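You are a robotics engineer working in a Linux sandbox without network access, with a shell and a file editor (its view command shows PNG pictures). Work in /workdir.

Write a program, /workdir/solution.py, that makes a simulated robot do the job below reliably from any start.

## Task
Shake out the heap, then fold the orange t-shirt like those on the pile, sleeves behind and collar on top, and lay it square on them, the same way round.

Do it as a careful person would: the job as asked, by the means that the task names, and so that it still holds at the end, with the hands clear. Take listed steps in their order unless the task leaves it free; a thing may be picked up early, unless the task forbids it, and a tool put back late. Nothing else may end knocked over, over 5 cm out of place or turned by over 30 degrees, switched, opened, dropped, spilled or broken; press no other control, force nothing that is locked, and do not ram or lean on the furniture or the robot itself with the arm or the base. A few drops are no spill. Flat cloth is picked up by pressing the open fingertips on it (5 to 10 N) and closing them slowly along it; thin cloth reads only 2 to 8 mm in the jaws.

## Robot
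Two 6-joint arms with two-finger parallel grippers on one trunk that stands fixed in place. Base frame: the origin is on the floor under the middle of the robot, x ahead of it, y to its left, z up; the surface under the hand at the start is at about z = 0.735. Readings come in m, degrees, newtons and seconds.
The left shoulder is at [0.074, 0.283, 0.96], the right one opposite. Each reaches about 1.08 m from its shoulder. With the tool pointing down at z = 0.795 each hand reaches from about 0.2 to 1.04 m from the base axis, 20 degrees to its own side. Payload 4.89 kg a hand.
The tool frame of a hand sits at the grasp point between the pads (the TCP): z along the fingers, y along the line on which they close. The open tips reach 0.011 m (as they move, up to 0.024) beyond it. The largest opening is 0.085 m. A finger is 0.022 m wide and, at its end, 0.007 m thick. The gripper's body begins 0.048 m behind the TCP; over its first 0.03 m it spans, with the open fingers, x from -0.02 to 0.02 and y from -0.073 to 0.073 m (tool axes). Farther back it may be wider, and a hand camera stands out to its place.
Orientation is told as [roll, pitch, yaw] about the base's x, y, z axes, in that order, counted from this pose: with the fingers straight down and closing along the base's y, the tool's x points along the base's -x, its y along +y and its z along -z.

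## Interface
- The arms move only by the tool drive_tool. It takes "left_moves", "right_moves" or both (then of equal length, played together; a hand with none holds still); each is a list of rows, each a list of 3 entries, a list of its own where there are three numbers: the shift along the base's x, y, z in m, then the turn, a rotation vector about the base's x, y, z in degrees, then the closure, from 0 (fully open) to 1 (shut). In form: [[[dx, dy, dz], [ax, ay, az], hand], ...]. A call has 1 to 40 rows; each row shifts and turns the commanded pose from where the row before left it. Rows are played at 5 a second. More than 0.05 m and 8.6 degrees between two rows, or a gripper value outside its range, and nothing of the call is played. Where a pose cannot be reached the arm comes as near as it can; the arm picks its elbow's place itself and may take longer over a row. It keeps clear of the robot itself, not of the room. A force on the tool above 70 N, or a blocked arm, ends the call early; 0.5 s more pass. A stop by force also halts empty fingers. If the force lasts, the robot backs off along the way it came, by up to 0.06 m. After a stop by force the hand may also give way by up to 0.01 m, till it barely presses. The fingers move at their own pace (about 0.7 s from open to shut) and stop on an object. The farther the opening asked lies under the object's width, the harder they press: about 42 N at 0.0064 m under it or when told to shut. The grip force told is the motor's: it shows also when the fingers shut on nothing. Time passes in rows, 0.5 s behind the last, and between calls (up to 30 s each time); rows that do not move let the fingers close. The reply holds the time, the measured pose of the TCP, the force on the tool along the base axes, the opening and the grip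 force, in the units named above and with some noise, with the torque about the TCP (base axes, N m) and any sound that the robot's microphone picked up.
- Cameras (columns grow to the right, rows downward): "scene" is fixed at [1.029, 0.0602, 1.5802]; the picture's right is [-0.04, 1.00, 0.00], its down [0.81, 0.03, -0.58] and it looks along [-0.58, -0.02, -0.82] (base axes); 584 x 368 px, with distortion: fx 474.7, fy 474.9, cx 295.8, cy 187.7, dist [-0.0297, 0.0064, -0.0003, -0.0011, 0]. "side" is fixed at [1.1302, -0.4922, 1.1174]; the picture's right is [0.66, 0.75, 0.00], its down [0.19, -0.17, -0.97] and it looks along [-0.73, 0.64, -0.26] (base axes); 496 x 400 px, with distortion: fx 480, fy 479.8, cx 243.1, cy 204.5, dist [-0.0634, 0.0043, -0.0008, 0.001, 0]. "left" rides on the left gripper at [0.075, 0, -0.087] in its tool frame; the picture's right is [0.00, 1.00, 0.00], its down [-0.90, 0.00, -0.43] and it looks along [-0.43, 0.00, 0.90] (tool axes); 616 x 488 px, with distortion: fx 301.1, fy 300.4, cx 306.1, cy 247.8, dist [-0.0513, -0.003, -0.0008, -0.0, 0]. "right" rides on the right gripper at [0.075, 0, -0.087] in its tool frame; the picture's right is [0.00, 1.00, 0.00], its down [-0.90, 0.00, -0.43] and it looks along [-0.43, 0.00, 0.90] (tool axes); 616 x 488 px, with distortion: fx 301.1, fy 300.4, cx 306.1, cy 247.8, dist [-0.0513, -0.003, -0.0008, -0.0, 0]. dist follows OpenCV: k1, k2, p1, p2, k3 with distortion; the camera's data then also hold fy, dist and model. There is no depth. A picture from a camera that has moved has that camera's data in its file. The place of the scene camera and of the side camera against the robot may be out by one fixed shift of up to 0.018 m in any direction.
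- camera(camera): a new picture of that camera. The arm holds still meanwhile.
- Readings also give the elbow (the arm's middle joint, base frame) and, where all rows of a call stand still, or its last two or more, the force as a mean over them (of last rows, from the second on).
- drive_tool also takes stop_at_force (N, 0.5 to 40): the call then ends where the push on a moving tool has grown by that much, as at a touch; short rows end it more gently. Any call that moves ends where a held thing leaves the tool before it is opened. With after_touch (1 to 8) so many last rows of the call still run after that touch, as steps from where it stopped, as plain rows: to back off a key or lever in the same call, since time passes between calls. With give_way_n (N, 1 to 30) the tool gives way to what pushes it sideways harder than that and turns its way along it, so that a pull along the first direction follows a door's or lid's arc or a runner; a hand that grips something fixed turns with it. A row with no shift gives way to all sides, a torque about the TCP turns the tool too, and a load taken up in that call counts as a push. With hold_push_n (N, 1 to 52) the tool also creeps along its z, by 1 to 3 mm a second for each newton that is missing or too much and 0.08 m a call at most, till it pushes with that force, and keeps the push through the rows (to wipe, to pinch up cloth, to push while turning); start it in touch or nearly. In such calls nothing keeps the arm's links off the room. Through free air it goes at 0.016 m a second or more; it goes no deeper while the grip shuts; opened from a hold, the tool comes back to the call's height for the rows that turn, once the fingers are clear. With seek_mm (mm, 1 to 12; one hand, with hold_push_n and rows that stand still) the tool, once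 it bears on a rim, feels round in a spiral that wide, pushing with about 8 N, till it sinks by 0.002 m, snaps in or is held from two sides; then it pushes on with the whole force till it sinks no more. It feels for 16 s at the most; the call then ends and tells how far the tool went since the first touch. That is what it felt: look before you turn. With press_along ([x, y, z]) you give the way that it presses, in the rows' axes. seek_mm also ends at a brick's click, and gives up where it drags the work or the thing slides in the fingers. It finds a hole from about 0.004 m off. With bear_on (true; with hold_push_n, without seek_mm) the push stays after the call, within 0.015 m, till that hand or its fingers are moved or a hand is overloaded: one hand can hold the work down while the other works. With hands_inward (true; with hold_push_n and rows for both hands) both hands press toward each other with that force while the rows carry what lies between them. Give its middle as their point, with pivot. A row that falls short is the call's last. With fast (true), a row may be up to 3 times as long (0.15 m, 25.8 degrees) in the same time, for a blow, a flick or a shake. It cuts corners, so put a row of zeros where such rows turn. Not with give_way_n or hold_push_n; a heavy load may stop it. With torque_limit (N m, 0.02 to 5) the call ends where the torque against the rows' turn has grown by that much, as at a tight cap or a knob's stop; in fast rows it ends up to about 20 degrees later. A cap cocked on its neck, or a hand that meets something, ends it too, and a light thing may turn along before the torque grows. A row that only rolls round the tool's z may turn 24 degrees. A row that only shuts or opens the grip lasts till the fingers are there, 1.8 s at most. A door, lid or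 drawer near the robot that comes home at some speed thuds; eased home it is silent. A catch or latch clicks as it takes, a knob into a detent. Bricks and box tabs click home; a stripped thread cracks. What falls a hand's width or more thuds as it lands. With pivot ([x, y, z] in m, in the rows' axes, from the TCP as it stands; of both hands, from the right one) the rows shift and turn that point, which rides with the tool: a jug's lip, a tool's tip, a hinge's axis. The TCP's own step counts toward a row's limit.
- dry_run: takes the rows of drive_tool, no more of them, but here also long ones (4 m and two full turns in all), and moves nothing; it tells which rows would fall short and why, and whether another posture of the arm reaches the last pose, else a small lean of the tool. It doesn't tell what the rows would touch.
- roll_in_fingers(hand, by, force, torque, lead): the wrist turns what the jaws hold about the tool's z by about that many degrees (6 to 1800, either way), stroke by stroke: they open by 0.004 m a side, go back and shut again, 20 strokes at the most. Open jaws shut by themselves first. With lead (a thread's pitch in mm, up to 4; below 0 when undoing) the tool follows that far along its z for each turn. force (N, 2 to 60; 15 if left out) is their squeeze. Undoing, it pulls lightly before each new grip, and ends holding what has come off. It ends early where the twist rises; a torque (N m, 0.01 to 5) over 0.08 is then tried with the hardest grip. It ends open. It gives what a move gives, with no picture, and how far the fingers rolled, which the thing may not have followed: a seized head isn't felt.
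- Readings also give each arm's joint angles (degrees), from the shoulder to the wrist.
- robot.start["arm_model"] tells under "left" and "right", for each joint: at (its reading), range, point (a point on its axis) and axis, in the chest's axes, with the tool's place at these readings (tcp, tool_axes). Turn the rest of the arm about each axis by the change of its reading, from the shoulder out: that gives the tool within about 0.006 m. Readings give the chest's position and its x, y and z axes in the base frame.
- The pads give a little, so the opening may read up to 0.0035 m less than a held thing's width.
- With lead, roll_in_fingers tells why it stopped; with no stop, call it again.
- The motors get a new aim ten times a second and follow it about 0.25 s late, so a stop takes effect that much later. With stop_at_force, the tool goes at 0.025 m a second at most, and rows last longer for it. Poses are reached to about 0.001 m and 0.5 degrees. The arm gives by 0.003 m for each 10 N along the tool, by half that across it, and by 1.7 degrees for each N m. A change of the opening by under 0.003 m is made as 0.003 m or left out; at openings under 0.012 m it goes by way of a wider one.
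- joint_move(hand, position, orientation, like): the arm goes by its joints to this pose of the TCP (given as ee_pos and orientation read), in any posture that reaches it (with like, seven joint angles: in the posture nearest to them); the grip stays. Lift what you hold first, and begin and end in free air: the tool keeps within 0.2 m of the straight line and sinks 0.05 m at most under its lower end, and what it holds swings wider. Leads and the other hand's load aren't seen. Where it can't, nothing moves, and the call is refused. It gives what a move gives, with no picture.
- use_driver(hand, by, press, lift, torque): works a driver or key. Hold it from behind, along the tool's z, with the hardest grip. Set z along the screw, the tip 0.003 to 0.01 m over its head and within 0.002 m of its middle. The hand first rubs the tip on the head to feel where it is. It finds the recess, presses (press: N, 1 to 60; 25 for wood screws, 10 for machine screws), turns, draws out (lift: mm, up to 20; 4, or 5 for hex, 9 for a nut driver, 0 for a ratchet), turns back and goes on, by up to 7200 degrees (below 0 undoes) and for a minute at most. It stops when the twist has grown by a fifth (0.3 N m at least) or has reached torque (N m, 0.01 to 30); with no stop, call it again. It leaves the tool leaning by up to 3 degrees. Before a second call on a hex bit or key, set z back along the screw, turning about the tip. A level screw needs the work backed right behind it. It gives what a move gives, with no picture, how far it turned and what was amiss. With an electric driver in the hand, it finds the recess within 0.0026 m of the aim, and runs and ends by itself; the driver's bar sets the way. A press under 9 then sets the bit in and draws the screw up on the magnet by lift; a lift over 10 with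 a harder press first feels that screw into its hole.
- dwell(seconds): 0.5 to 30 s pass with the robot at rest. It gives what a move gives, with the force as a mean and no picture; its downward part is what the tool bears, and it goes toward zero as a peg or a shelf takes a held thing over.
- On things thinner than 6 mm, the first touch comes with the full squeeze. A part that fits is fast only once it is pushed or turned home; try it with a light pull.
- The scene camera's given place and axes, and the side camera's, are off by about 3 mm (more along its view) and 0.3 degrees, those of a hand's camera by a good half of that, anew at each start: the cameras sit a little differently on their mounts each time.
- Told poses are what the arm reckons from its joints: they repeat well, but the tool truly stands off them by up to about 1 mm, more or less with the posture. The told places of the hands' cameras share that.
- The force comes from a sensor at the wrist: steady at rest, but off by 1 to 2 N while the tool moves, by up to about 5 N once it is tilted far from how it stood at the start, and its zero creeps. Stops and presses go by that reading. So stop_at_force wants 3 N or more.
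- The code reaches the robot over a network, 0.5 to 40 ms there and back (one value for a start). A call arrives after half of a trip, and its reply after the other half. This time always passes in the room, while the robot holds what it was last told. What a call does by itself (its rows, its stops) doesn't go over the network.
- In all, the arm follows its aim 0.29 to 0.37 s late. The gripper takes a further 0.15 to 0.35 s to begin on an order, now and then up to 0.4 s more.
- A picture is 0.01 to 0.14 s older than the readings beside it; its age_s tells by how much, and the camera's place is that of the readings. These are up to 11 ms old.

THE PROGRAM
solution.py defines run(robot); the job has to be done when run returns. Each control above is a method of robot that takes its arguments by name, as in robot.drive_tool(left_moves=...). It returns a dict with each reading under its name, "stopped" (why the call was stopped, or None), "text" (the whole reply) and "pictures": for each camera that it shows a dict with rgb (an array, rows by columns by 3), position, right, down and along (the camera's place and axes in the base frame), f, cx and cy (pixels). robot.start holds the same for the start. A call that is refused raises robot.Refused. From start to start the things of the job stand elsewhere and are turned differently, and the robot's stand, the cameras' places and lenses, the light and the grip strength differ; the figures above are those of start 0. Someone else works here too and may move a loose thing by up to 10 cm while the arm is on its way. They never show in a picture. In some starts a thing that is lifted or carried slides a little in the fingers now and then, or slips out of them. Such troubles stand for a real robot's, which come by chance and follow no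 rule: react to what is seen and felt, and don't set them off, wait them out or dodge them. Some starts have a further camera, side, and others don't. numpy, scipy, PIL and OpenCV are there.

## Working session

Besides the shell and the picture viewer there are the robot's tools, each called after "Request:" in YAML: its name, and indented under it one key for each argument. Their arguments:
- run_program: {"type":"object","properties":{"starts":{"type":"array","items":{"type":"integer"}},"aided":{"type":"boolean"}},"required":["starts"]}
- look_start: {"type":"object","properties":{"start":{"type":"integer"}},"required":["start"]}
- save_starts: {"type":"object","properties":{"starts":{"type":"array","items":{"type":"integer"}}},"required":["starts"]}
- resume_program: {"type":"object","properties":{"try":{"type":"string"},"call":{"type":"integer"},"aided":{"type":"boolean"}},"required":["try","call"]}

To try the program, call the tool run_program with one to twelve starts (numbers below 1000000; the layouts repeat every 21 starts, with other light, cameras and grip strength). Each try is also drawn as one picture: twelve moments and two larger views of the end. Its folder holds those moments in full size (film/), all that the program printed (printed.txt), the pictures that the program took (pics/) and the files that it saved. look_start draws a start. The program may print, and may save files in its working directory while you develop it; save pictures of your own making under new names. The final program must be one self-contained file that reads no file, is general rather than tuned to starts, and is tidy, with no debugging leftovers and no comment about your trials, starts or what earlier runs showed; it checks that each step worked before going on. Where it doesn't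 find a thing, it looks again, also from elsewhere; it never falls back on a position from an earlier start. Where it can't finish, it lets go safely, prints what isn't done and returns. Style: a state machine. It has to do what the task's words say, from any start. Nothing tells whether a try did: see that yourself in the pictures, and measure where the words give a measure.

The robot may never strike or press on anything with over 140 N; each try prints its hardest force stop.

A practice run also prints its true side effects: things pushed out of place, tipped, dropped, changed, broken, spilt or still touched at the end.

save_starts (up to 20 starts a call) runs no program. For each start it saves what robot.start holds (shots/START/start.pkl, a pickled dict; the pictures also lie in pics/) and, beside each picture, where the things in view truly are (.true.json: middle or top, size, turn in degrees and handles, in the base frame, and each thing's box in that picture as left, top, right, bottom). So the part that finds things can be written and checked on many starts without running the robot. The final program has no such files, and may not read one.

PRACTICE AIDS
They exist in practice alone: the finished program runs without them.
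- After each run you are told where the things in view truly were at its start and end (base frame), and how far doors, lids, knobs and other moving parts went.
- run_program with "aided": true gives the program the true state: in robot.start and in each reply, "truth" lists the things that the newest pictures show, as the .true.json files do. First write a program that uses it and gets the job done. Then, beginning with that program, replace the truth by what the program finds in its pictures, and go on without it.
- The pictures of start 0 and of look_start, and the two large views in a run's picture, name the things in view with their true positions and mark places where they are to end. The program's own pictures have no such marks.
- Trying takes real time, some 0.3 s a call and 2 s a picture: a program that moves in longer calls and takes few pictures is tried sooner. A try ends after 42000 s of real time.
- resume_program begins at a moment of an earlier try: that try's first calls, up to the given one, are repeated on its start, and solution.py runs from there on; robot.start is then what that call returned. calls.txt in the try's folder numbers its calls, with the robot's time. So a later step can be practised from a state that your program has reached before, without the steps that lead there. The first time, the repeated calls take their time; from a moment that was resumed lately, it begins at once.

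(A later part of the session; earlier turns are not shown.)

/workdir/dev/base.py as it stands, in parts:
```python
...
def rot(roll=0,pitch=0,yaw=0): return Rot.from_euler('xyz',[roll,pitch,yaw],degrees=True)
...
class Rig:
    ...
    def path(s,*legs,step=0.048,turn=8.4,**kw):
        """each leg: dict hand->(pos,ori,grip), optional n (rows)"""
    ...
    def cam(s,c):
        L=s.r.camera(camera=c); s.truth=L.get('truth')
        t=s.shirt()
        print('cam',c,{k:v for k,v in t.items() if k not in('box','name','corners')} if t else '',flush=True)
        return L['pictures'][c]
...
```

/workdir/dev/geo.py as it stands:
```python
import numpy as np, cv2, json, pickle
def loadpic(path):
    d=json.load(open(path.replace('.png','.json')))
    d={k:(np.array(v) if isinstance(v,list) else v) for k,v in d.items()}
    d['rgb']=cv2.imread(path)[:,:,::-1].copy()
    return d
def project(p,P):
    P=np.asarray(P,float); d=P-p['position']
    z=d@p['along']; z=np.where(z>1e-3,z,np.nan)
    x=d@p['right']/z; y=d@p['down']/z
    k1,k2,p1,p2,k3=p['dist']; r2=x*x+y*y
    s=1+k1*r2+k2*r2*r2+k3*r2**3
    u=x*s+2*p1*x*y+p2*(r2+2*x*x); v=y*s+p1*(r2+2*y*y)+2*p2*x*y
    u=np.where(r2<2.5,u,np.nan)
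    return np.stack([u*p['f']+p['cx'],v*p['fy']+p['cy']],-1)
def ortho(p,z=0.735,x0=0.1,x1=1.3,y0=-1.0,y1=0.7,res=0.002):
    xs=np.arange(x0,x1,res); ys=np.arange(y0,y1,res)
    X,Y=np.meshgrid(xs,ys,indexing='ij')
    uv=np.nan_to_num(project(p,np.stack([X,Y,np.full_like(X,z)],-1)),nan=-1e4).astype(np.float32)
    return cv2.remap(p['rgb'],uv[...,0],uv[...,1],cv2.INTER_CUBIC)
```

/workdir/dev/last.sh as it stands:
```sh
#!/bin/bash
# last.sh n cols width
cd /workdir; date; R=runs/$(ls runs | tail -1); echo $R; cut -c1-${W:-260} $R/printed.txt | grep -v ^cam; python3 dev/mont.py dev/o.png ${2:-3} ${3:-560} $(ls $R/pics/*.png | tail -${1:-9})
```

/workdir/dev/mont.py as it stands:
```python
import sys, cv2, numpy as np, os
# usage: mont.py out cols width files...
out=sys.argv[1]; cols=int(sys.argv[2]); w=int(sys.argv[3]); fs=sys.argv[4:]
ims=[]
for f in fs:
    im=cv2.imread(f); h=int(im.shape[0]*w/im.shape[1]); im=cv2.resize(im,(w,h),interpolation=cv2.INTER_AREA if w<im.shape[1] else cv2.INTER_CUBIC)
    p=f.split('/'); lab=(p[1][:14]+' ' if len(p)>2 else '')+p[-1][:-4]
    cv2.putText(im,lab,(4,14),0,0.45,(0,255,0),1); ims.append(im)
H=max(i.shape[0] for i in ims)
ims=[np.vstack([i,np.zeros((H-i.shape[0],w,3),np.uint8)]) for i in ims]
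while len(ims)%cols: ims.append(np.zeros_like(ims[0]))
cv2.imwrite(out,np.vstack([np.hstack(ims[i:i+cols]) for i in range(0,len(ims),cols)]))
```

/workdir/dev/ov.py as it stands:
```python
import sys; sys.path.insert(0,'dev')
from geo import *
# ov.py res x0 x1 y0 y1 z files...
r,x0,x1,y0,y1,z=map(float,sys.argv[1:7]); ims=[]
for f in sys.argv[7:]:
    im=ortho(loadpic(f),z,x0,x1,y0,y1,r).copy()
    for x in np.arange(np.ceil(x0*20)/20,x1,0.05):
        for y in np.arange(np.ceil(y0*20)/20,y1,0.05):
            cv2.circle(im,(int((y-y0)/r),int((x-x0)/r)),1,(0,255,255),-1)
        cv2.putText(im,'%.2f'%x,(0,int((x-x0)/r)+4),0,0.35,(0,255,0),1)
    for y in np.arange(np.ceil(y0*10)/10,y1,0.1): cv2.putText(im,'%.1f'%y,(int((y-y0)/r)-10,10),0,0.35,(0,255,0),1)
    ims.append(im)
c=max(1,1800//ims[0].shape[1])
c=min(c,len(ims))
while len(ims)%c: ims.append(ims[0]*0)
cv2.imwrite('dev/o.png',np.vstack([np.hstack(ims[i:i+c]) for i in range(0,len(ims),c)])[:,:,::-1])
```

```bash
cd /workdir; W=400 dev/last.sh 16 4 450; grep "^cam left" runs/$(ls runs | tail -1)/printed.txt
```

```text
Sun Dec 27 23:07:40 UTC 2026
runs/008_start6
t=36.0 r4 l[0.569, 0.2251, 0.9001][0.2, 0.1, -83.5] F[0.2, 0.2, 0.0] o0.03 g0.0 r[0.5997, -0.068, 0.8991][0.2, -0.1, 51.2] F[-0.1, 0.3, 0.4] o0.0305 g0.1
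t=37.8 r7 l[0.5695, 0.2247, 0.7605][0.1, 0.1, -83.5] F[-1.2, 0.6, 5.8] o0.0305 g1.2 r[0.6004, -0.0684, 0.7607][0.2, -0.2, 51.2] F[0.1, -0.8, 4.8] o0.0305 g0.1
t=39.9 r23 l[0.5693, 0.2247, 0.7611][0.1, -0.1, -83.5] F[-1.1, -1.8, 5.9] o0.0024 g43.1 r[0.5999, -0.0681, 0.7614][0.2, -0.4, 51.2] F[-1.4, 1.2, 5.0] o0.0027 g42.7
t=44.6 r47 l[0.8008, 0.2476, 1.2298][39.8, -0.2, -89.5] F[-2.0, -1.8, -3.1] o0.0024 g42.4 r[0.8006, -0.0471, 1.2296][-35.8, -18.9, 66.0] F[-1.6, 0.2, 1.7] o0.0027 g42.4
t=48.2 r39 l[0.4003, 0.2477, 0.8106][35.1, -0.2, -89.7] F[-1.1, -1.4, -2.6] o0.0024 g42.5 r[0.3784, -0.0466, 0.7973][-31.3, -16.7, 64.8] F[-1.1, 0.6, 2.1] o0.0027 g42.8 left hand out of reach, approached as far as the arm can: row 14 (row 14: the arm would meet the robot's body; short by 0.026 m and 0.0 degrees)
t=50.4 r18 l[0.4004, 0.2477, 0.8105][35.1, -0.2, -89.7] F[-1.1, -1.0, -2.1] o0.0251 g0.0 r[0.3632, -0.0473, 0.8166][-31.3, -16.8, 64.8] F[-2.0, 0.1, 1.9] o0.0248 g0.0 left hand out of reach, approached as far as the arm can: row 3 (row 3: the arm would meet the robot's body; short by 0.025 m and 0.0 degrees)
t=53.8 r4 l[0.6399, 0.0992, 1.1496][0.1, 24.9, 0.0] F[0.9, 1.0, 1.2] o0.0853 g0.1 r[0.5506, -0.25, 0.9511][0.2, 0.1, -0.1] F[-0.4, 0.4, 0.1] o0.0397 g0.1
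t=57.5 r4 l[0.7668, 0.1456, 0.8795][-0.2, 0.2, -7.4] F[-0.7, 0.0, -0.3] o0.0356 g0.1 r[0.4375, 0.1819, 0.8813][0.1, 0.4, -7.2] F[0.0, 0.0, 0.3] o0.0348 g0.0
t=59.3 r8 l[0.7671, 0.1454, 0.7604][-0.2, 0.1, -7.5] F[-1.3, 0.3, 5.2] o0.0356 g0.7 r[0.4379, 0.1815, 0.7613][0.1, 0.4, -7.2] F[0.2, -0.3, 3.0] o0.0348 g0.3
t=61.4 r32 l[0.7671, 0.1449, 0.7613][-0.2, -0.1, -7.4] F[0.3, 0.2, 5.2] o0.0035 g42.6 r[0.438, 0.1817, 0.7622][0.0, 0.4, -7.2] F[0.3, -0.2, 3.7] o0.0027 g42.4
t=64.7 r42 l[0.7475, -0.0048, 0.9263][-25.0, -0.1, -7.3] F[-2.1, 0.8, -1.3] o0.0035 g43.2 r[0.4247, 0.0793, 0.8785][-24.9, 0.1, -7.4] F[1.1, -0.1, -0.2] o0.0027 g43.0
t=66.5 r22 l[0.7591, 0.0874, 0.8451][-30.0, 0.0, -7.3] F[-1.9, -0.1, -1.1] o0.0032 g42.6 r[0.4314, 0.135, 0.8369][-29.8, 0.2, -7.4] F[1.2, -0.9, -0.3] o0.0027 g43.0
t=68.3 r24 l[0.772, 0.1939, 0.7703][-35.2, -0.2, -7.4] F[-2.4, -0.4, -1.0] o0.0032 g42.9 r[0.4431, 0.2308, 0.7702][-35.2, 0.3, -7.5] F[1.4, -0.8, 0.2] o0.0027 g42.9
t=70.3 r18 l[0.7758, 0.2235, 0.8201][-35.2, -0.2, -7.3] F[-2.4, -0.1, -1.2] o0.0224 g0.1 r[0.4461, 0.2541, 0.8115][-34.7, 0.0, -7.4] F[1.1, -0.9, -0.7] o0.0219 g0.0 right hand out of reach, approached as far as the arm can: row 4 (row 4: joint 3 at its end (1 is at the shoulder); short by 0.011 m and 0.0 degrees)
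t=73.8 r4 l[0.6389, 0.0999, 1.1492][0.0, 24.9, 0.2] F[0.2, 0.7, 1.3] o0.0853 g0.1 r[0.5475, -0.2563, 0.9425][0.4, 0.0, 0.0] F[0.4, 0.7, -0.1] o0.04 g0.1
t=76.4 r3 l[0.7462, 0.0275, 0.8796][-0.3, 0.0, -8.9] F[-0.3, 0.0, 0.5] o0.0348 g0.1 r[0.4316, 0.0773, 0.8721][0.3, -0.1, -8.9] F[0.3, 0.3, 0.5] o0.0348 g0.0
t=78.1 r9 l[0.7466, 0.0269, 0.7604][-0.3, -0.2, -8.9] F[-0.9, 0.2, 4.0] o0.0351 g0.6 r[0.4327, 0.0775, 0.7609][-0.1, 0.1, -8.9] F[-2.5, -2.9, 26.9] o0.0359 g4.6
t=84.4 r86 l[0.7464, 0.0266, 0.7616][-0.3, -0.4, -8.9] F[-0.4, 0.1, 4.6] o0.0043 g5.6 r[0.4336, 0.078, 0.7623][0.6, 0.3, -8.8] F[-0.2, -0.8, 26.8] o0.0035 g43.1
t=86.4 r29 l[0.7647, 0.1433, 0.8915][24.8, 0.0, -9.0] F[0.6, -0.9, -0.3] o0.0041 g4.9 r[0.4469, 0.1697, 0.8586][25.2, -0.1, -8.8] F[-0.5, 0.0, 1.2] o0.0032 g42.9
t=88.0 r21 l[0.7556, 0.084, 0.8453][29.8, 0.0, -9.0] F[0.8, -0.4, 0.0] o0.0041 g4.8 r[0.4396, 0.1242, 0.8278][30.3, 0.0, -8.8] F[-0.4, 0.3, 1.9] o0.0032 g43.0
t=89.6 r22 l[0.7432, 0.005, 0.7705][34.9, -0.1, -9.3] F[1.3, -0.3, 0.2] o0.0041 g5.0 r[0.4288, 0.0551, 0.7624][35.8, 0.1, -8.8] F[-0.8, 1.5, 5.7] o0.0032 g43.0
t=92.4 r38 l[0.7378, -0.0246, 0.82][34.8, -0.1, -9.3] F[1.5, -0.4, 0.0] o0.0219 g0.1 r[0.424, 0.0254, 0.8109][35.2, 0.0, -8.8] F[-0.6, -0.6, 1.4] o0.0224 g0.1
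t=95.0 r3 l[0.6396, 0.0996, 1.1499][-0.2, 24.7, 0.0] F[0.8, 0.4, 0.8] o0.0853 g0.0 r[0.5489, -0.2564, 0.9425][0.3, 0.2, -0.1] F[0.2, 0.4, -0.2] o0.0405 g0.1
0.18 -30 right hand would fall short: row 1, 2 (row 1: the arm would meet the robot's body; short by 0.086 m and 23.0 degrees; no clear posture reaches the last pose from here)
0.18 0 right hand would fall short: row 1, 2 (row 1: the arm would meet the robot's body; short by 0.031 m and 8.0 degrees; no clear posture reaches the last pose from here; it does with the tool turned by [-15.0, 0.0, 0.0] degrees about the base axes)
0.18 20 every row is in reach
0.21 -30 right hand would fall short: row 1, 2 (row 1: the arm would meet the robot's body; short by 0.068 m and 19.0 degrees; no clear posture reaches the last pose from here; it does with the tool turned by [-18.0, 21.0, -11.0] degrees about the base axes)
0.21 0 right hand would fall short: row 2 (row 2: the arm would meet the robot's body; short by 0.058 m and 0.0 degrees; another posture of the arm reaches the last pose)
0.21 20 every row is in reach
0.24 -30 right hand would fall short: row 1, 2 (row 1: the arm would meet the robot's body; short by 0.052 m and 16.0 degrees; no clear posture reaches the last pose from here; it does with the tool turned by [0.0, 15.0, 0.0] degrees about the base axes)
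0.24 0 right hand would fall short: row 2 (row 2: the arm would meet the robot's body; short by 0.032 m and 0.0 degrees; no clear posture reaches the last pose from here; it does with the tool turned by [0.0, -15.0, 0.0] degrees about the base axes)
0.24 20 every row is in reach
0.27 -30 right hand would fall short: row 1, 2 (row 1: the arm would meet the robot's body; short by 0.035 m and 12.0 degrees; no clear posture reaches the last pose from here; it does with the tool turned by [-9.0, 11.0, -5.0] degrees about the base axes)
0.27 0 every row is in reach
0.27 20 every row is in reach
0.3 -30 right hand would fall short: row 1, 2 (row 1: the arm would meet the robot's body; short by 0.014 m and 5.0 degrees; no clear posture reaches the last pose from here; it does with the tool turned by [-13.0, 0.0, -7.0] degrees about the base axes)
0.3 0 every row is in reach
0.3 20 every row is in reach
0.33 -30 right hand would fall short: row 2 (row 2: the arm would meet the robot's body; short by 0.127 m and 0.0 degrees; another posture of the arm reaches the last pose)
0.33 0 every row is in reach
0.33 20 every row is in reach
0.36 -30 right hand would fall short: row 2 (row 2: the arm would meet the robot's body; short by 0.098 m and 0.0 degrees; another posture of the arm reaches the last pose)
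0.36 0 every row is in reach
0.36 20 every row is in reach
cam left {'centre': [0.586, 0.083, 0.739], 'top_z': 0.763, 'own_corners': [[0.423, 0.264, 0.751], [0.408, -0.04, 0.756], [0.675, -0.166, 0.744], [0.699, 0.301, 0.748]], 'lies_open': 0.91, 'neck': [0.777, 0.066, 0.737]}
cam left {'centre': [0.588, 0.096, 0.741], 'top_z': 0.767, 'own_corners': [[0.441, 0.195, 0.737], [0.414, 0.011, 0.756], [0.674, -0.121, 0.747], [0.684, 0.054, 0.738]], 'lies_open': 0.67, 'neck': [0.78, 0.113, 0.737]}
cam left {'centre': [0.592, 0.116, 0.745], 'top_z': 0.775, 'own_corners': [[0.438, 0.177, 0.737], [0.413, 0.075, 0.738], [0.715, 0.063, 0.736], [0.668, 0.102, 0.752]], 'lies_open': 0.43, 'neck': [0.776, 0.094, 0.737]}
```

View /workdir/dev/o.png

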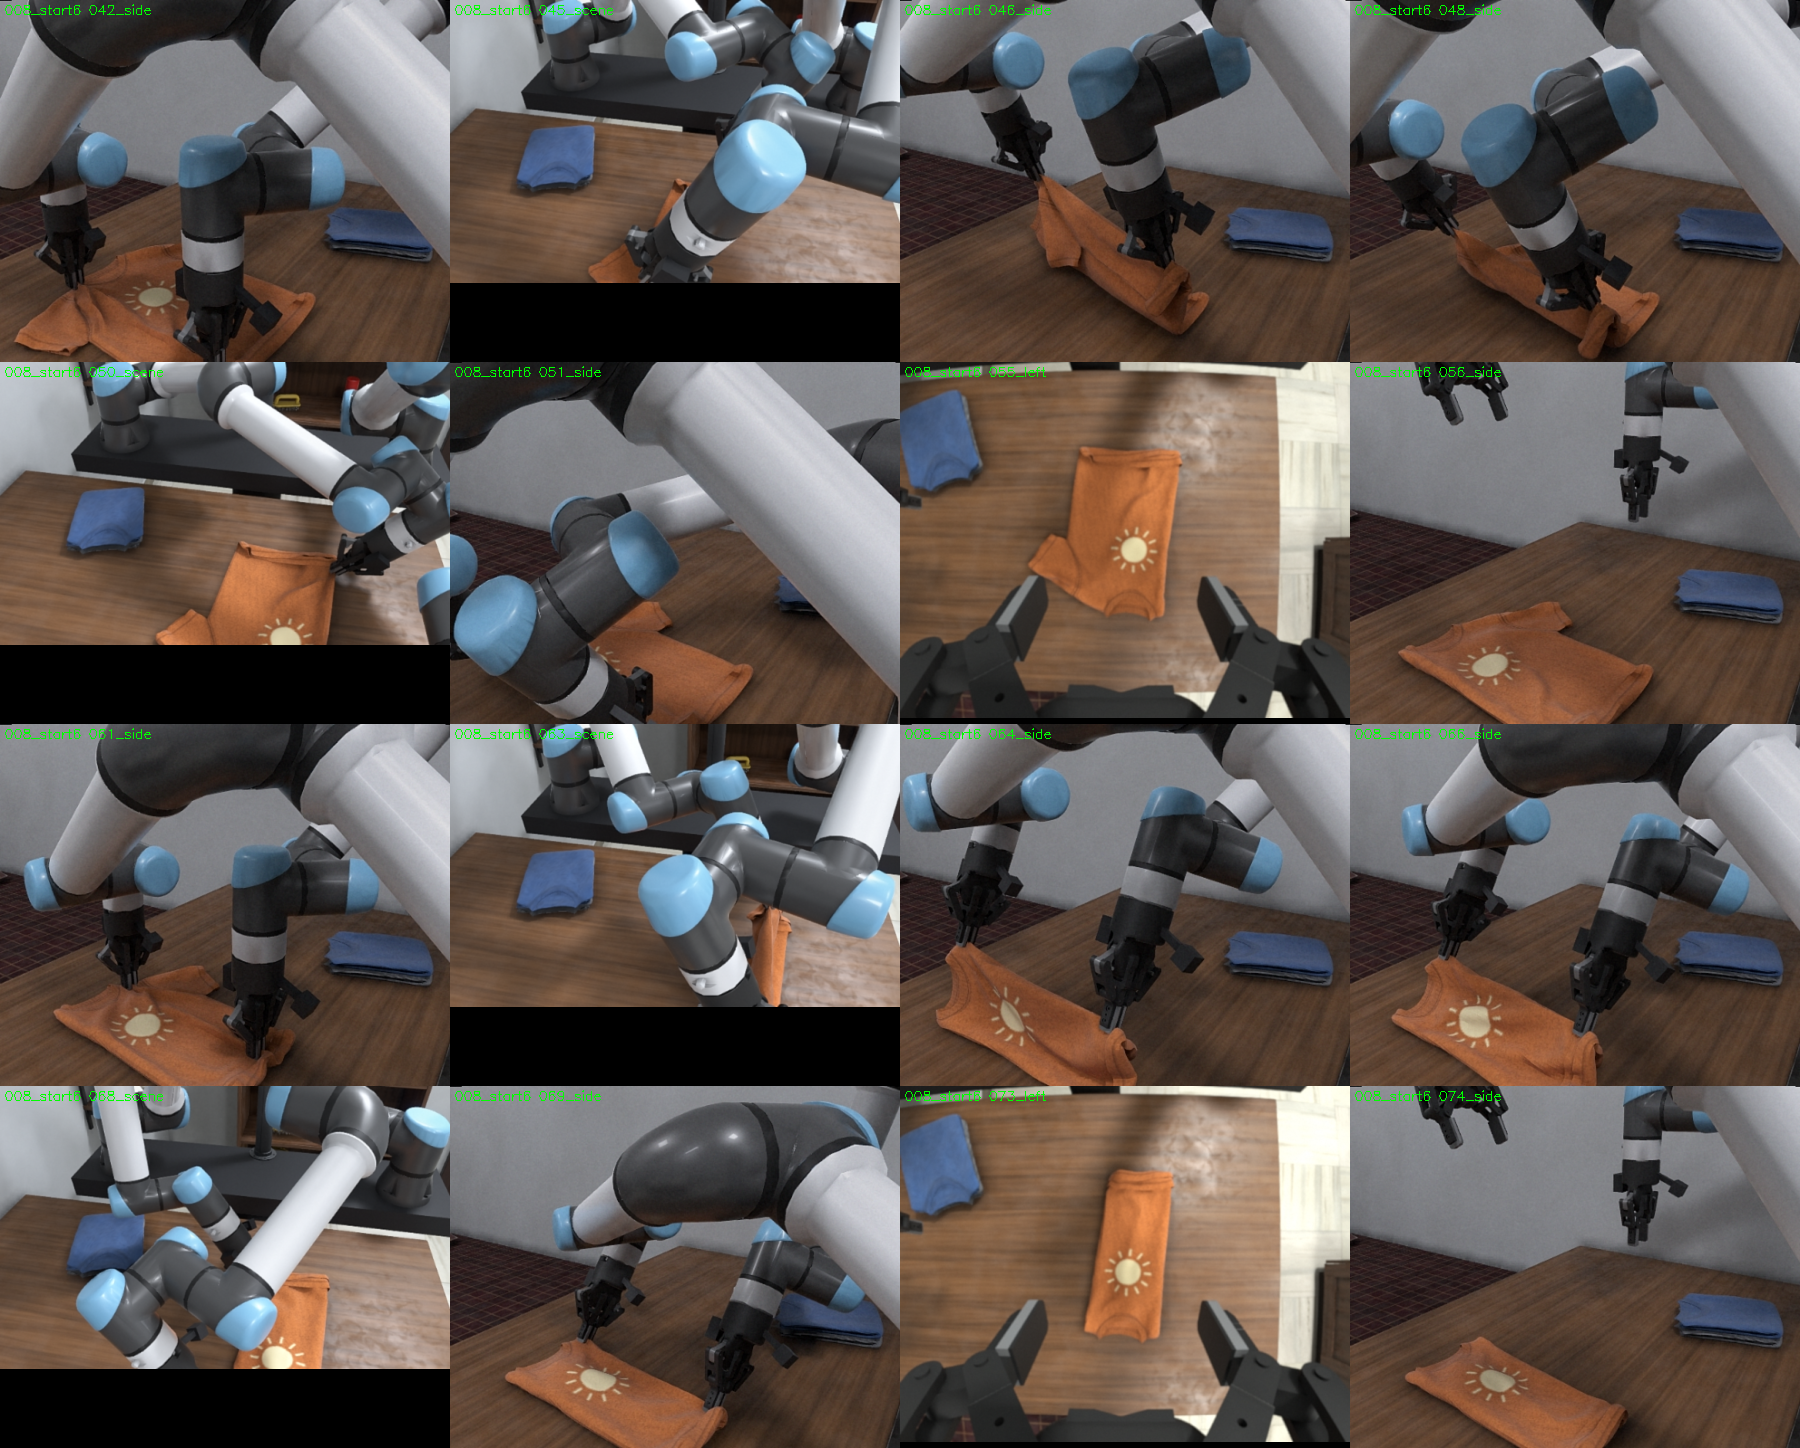

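```bash
cd /workdir; python3 dev/ov.py 0.001 0.33 0.85 -0.2 0.36 0.74 runs/008_start6/pics/*left.png
```

```text
(no output)
```

View /workdir/dev/o.png

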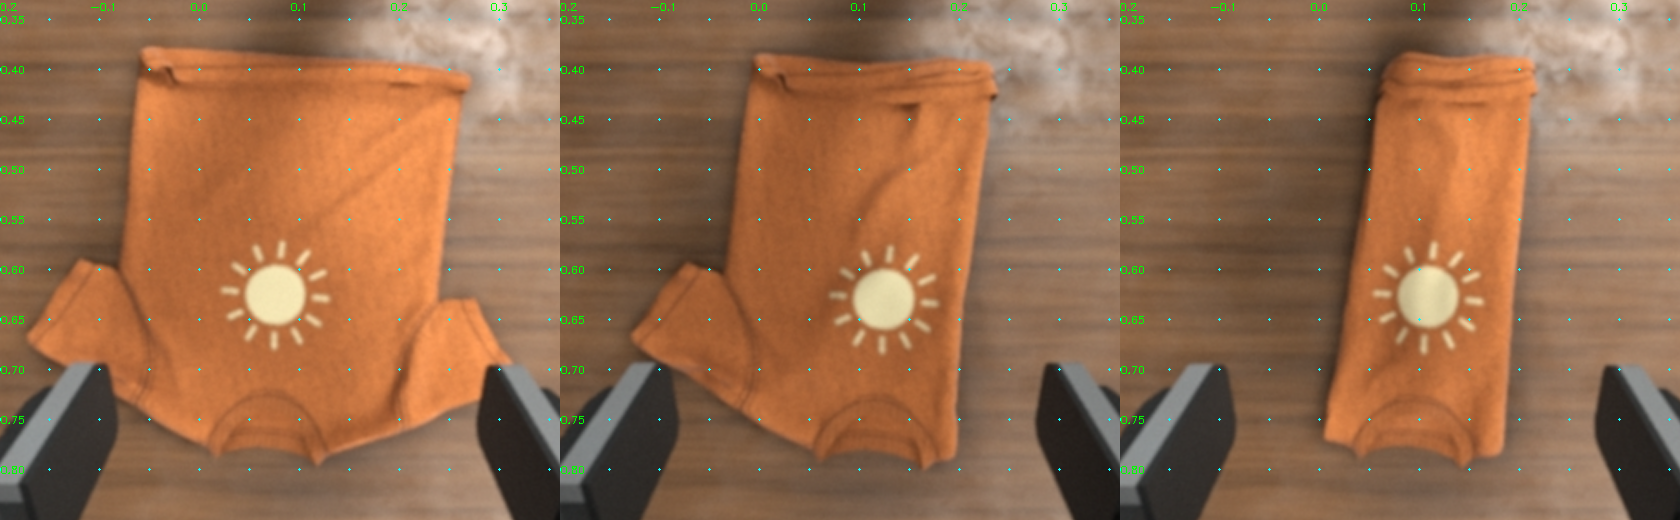

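```bash
cd /workdir; cat > dev/t4.py <<'EOF'
import sys; sys.path.insert(0,'dev')
from geo import *
import glob
np.set_printoptions(precision=3,suppress=True,linewidth=200)
def reach(hand,p,d):
    b=np.array([0.06,0.42 if hand=='left' else -0.42,0.96]); W=p-0.242*d-b
    r=np.hypot(*W[:2]); s=-1 if hand=='left' else 1
    th=np.arctan2(W[1],W[0])-s*np.arcsin(0.133/r); e=np.array([np.cos(th),np.sin(th),0]); n=np.array([-e[1],e[0],0])
    k=np.cross(n,d); k/=np.linalg.norm(k); k*= -np.sign(k@e)
    K=W+0.1*k
    return np.hypot(K@e,K[2]),r
def need(hand,p):
    b=np.array([0.06,0.42 if hand=='left' else -0.42]); e=(p[:2]-b)/np.linalg.norm(p[:2]-b)
    for a in range(0,80,2):
        d=np.array([*(e*np.sin(np.radians(a))),-np.cos(np.radians(a))])
        if reach(hand,p,d)[0]<0.808: return a
    return 99
for s in range(20):
    T=json.load(open(f'shots/{s}/pics/000_scene.true.json'))
    T=T if isinstance(T,list) else T['things'] if 'things' in T else list(T.values())[0]
    b=[t for t in T if 'blue' in t['name']]
    h=[t for t in T if 'orange' in t['name']]
    if s==0: print(T)
    if not b: print(s,'no blue'); continue
    b=b[0]; P=np.array(b['centre'][:2]); a=np.radians([v for k,v in b.items() if 'yaw' in k or 'turn' in k][0]+90); u=np.array([np.cos(a),np.sin(a)]); v=np.array([-u[1],u[0]])
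    st=np.array([*(P+0.135*u+0.075*v),1.02]); en=np.array([*(P-0.095*u+0.075*v),0.82]); er=P-0.095*u-0.075*v
    print(s,P,round(np.degrees(a)),'left start',need('left',st),'end',need('left',en),'right r %.3f'%np.hypot(er[0]-.06,er[1]+.42),'heap',h[0]['centre'][:2] if h else None)
EOF
python3 dev/t4.py; python3 -c "
import pickle
s=pickle.load(open('/workdir/shots/0/start.pkl','rb')); print(s.keys()); print(s['arm_model']['left']); print({k:v for k,v in s['pictures']['left'].items() if k!='rgb'})"
```

```text
[{'name': 'orange t-shirt', 'centre': [0.716, -0.04, 0.767], 'corners': [[0.82, 0.024, 0.738], [0.774, 0.057, 0.739], [0.595, -0.079, 0.743], [0.665, -0.135, 0.737]], 'top_z': 0.846, 'own_corners': [[0.717, 0.039, 0.736], [0.72, -0.033, 0.736], [0.614, -0.082, 0.736], [0.797, 0.009, 0.736]], 'lies_open': 0.21, 'neck': [0.687, -0.122, 0.74], 'box': [194, 246, 300, 369]}, {'name': 'folded blue t-shirt', 'centre': [0.527, -0.364, 0.766], 'size': [0.189, 0.229, 0.021], 'yaw': -86.0, 'tilt': 0, 'foot_top_z': [0.756, 0.777], 'box': [38, 163, 142, 258]}, {'name': 'folded grey t-shirt', 'centre': [0.532, -0.366, 0.745], 'size': [0.189, 0.229, 0.021], 'yaw': -87.0, 'tilt': 0, 'foot_top_z': [0.733, 0.757], 'box': [41, 171, 144, 261]}]
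0 [ 0.527 -0.364] 4 left start 14 end 0 right r 0.378 heap [0.716, -0.04]
1 [ 0.414 -0.33 ] 22 left start 0 end 0 right r 0.294 heap [0.569, -0.038]
2 [ 0.358 -0.414] 8 left start 0 end 0 right r 0.229 heap [0.57, -0.034]
3 [ 0.452 -0.362] 5 left start 2 end 0 right r 0.305 heap [0.664, 0.061]
4 [ 0.433 -0.364] 17 left start 0 end 0 right r 0.307 heap [0.582, -0.082]
5 [ 0.441 -0.456] -27 left start 38 end 0 right r 0.269 heap [0.621, -0.002]
6 [ 0.371 -0.345] 16 left start 0 end 0 right r 0.241 heap [0.52, 0.031]
7 [ 0.591 -0.693] -14 left start 99 end 99 right r 0.530 heap [0.791, -0.29]
8 [ 0.534 -0.225] 13 left start 0 end 0 right r 0.411 heap [0.726, 0.048]
9 [ 0.527 -0.263] -11 left start 6 end 0 right r 0.373 heap [0.747, 0.008]
10 [ 0.616 -0.439] 6 left start 40 end 2 right r 0.481 heap [0.759, -0.094]
11 [ 0.409 -0.495] 24 left start 10 end 2 right r 0.345 heap [0.563, -0.116]
12 [ 0.439 -0.522] 25 left start 18 end 10 right r 0.387 heap [0.611, -0.178]
13 [ 0.418 -0.387] 24 left start 0 end 0 right r 0.311 heap [0.535, -0.016]
14 [ 0.411 -0.433] -32 left start 32 end 0 right r 0.232 heap [0.587, 0.037]
15 [ 0.509 -0.371] -11 left start 20 end 0 right r 0.341 heap [0.67, -0.108]
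16 [ 0.383 -0.368] 33 left start 0 end 0 right r 0.291 heap [0.632, 0.066]
17 [ 0.346 -0.361] -4 left start 0 end 0 right r 0.186 heap [0.581, 0.082]
18 [ 0.488 -0.445] 9 left start 20 end 0 right r 0.364 heap [0.599, 0.032]
19 [ 0.451 -0.432] 7 left start 14 end 0 right r 0.321 heap [0.674, -0.043]
dict_keys(['stopped', 'text', 'clock', 'left_ee_pos', 'left_orientation', 'left_force', 'left_moment', 'left_opening', 'left_gripper_force', 'left_joint angles', 'left_elbow', 'right_ee_pos', 'right_orientation', 'right_force', 'right_moment', 'right_opening', 'right_gripper_force', 'right_joint angles', 'right_elbow', 'chest position', 'chest axes', 'pictures', 'arm_model'])
{'at': [-5.82, 19.96, 0.0, 83.14, 103.13, 89.98, -5.85], 'range': [[-170.0, 170.0], [-95.0, 112.0], [0.0, 0.0], [2.0, 164.0], [-66.0, 273.0], [-170.0, 170.0], [-175.0, 175.0]], 'point': [[0.06, 0.42, 0.0], [0.074, 0.2827, 0.0], [0.074, 0.2827, 0.0], [0.2051, 0.4277, 0.3995], [0.5849, 0.4664, 0.3106], [0.5978, 0.3401, 0.3106], [0.6973, 0.3502, 0.2107]], 'axis': [[0.0, 0.0, -1.0], [-0.1014, 0.9948, 0.0], [0.0, 0.0, 0.0], [-0.1014, 0.9948, 0.0], [0.1014, -0.9948, 0.0], [0.9948, 0.1014, 0.0005], [-0.0005, 0.0003, 1.0]], 'slides': [False, False, False, False, False, False, False], 'tcp': [0.6974, 0.3502, 0.0686], 'tool_axes': [[-1.0, 0.0005, -0.0005], [0.0005, 1.0, -0.0003], [0.0005, -0.0003, -1.0]]}
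{'position': array([0.6221, 0.3505, 1.1161]), 'right': array([ 8.0e-04,  1.0e+00, -1.2e-03]), 'down': array([ 9.032e-01, -2.000e-04,  4.294e-01]), 'along': array([ 0.4294, -0.0015, -0.9032]), 'f': 301.1, 'cx': 306.1, 'cy': 247.8, 'fy': 300.4, 'dist': array([-0.0513, -0.003 , -0.0008, -0.    ,  0.    ]), 'model': 'radial', 'age_s': 0.028}
```

View /workdir/dev/sheet_scene.png

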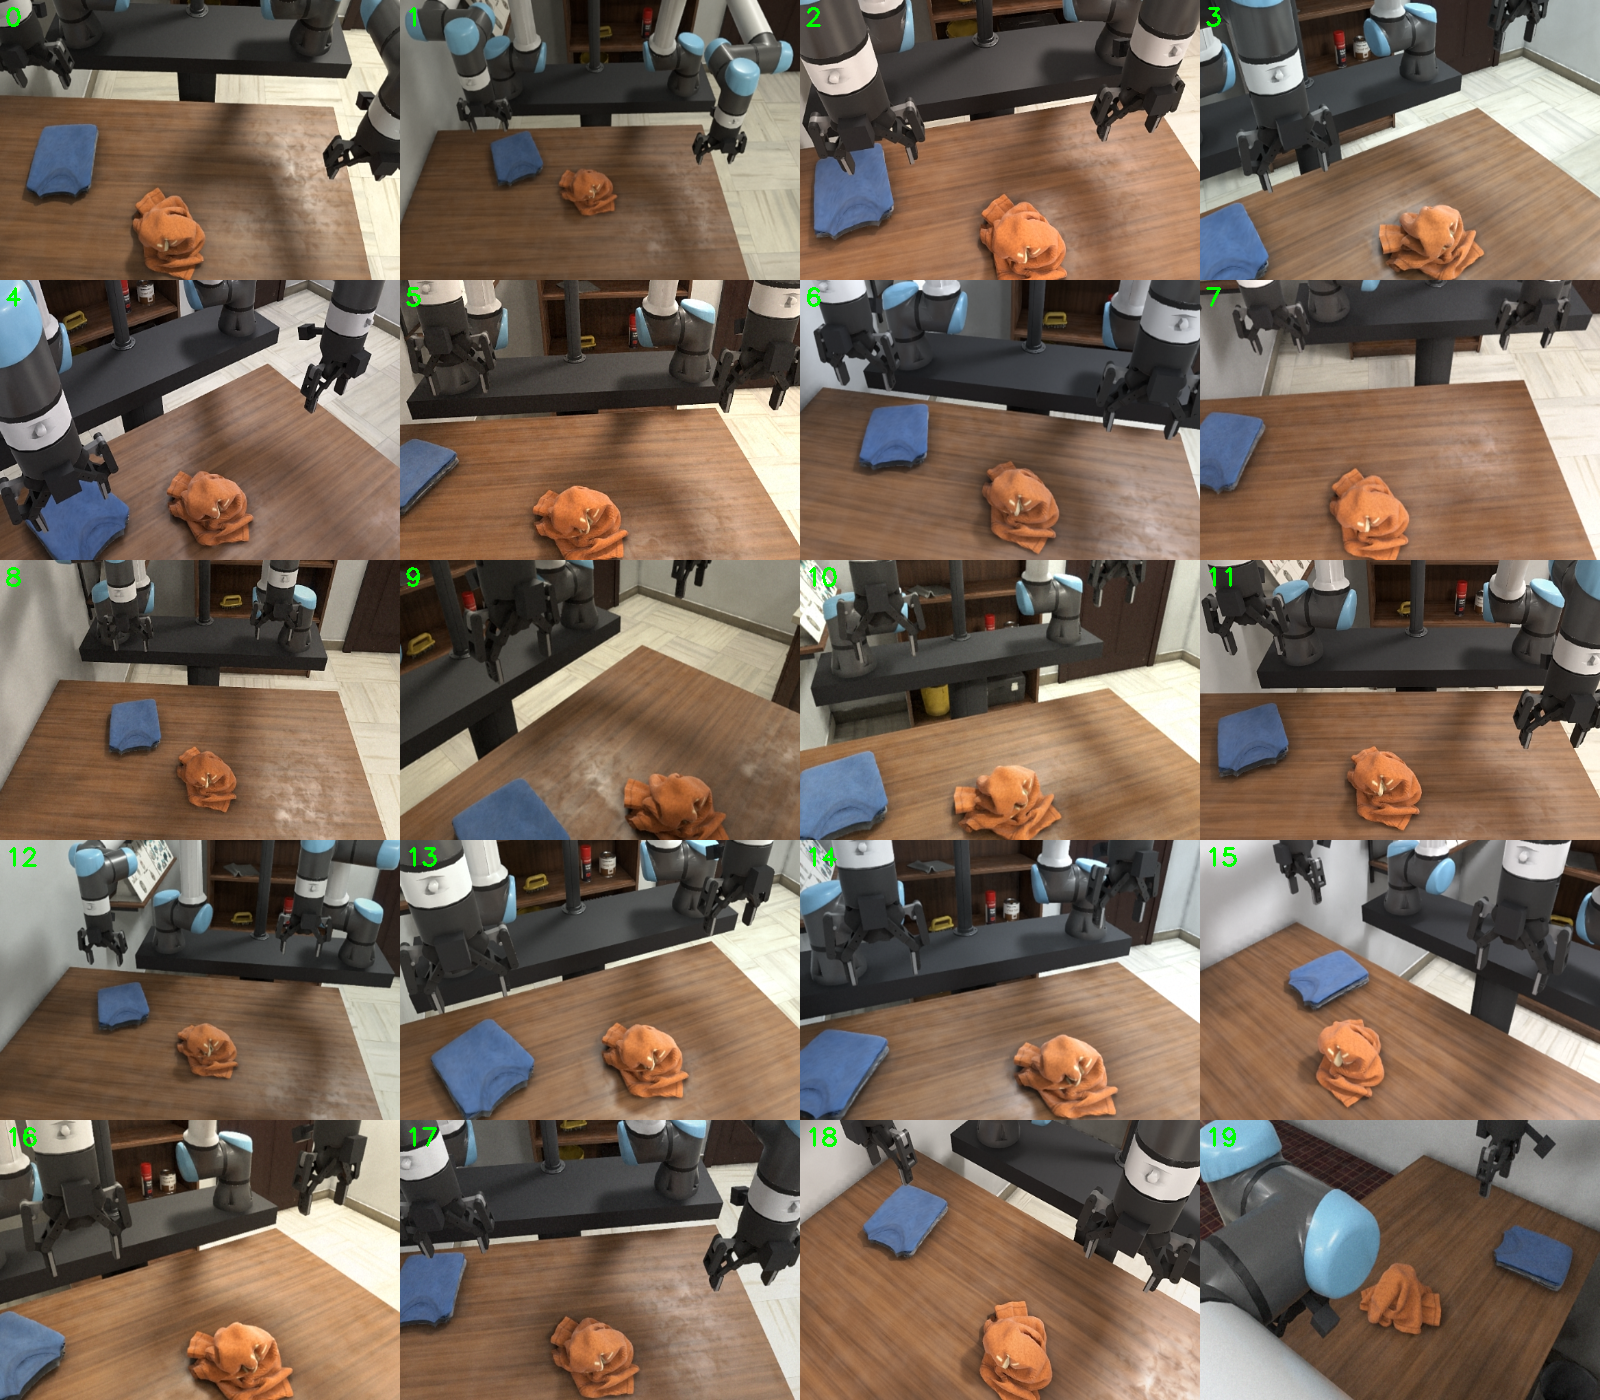

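```bash
cd /workdir; cat > dev/e8.py <<'EOF'
def run(robot):
    g=Rig(robot); T={t['name']:t for t in g.truth}
    o=rot(0,10,0)
    g.path(dict(left=([0.62,0.15,1.24],o,0),right=([0.55,-0.35,1.24],o,0)))
    g.cam('left'); T.update({t['name']:t for t in g.truth}); g.cam('right'); T.update({t['name']:t for t in g.truth})
    H=np.array(T['orange t-shirt']['centre'][:2]); P=np.array(T['folded blue t-shirt']['centre'][:2])
    g.path(dict(left=([0.6,0.35,1.15],o,0),right=([P[0]+0.06,P[1],1.06],o,0)))
    g.cam('right'); print([(t['name'],t['centre'],t.get('yaw')) for t in g.truth])
    g.path(dict(right=([H[0]+0.06,H[1],1.04],o,0)))
    g.cam('right'); print([(t['name'],t['centre'],t.get('yaw')) for t in g.truth])
EOF
cat dev/base.py dev/e8.py > solution.py
```

```text
(no output)
```

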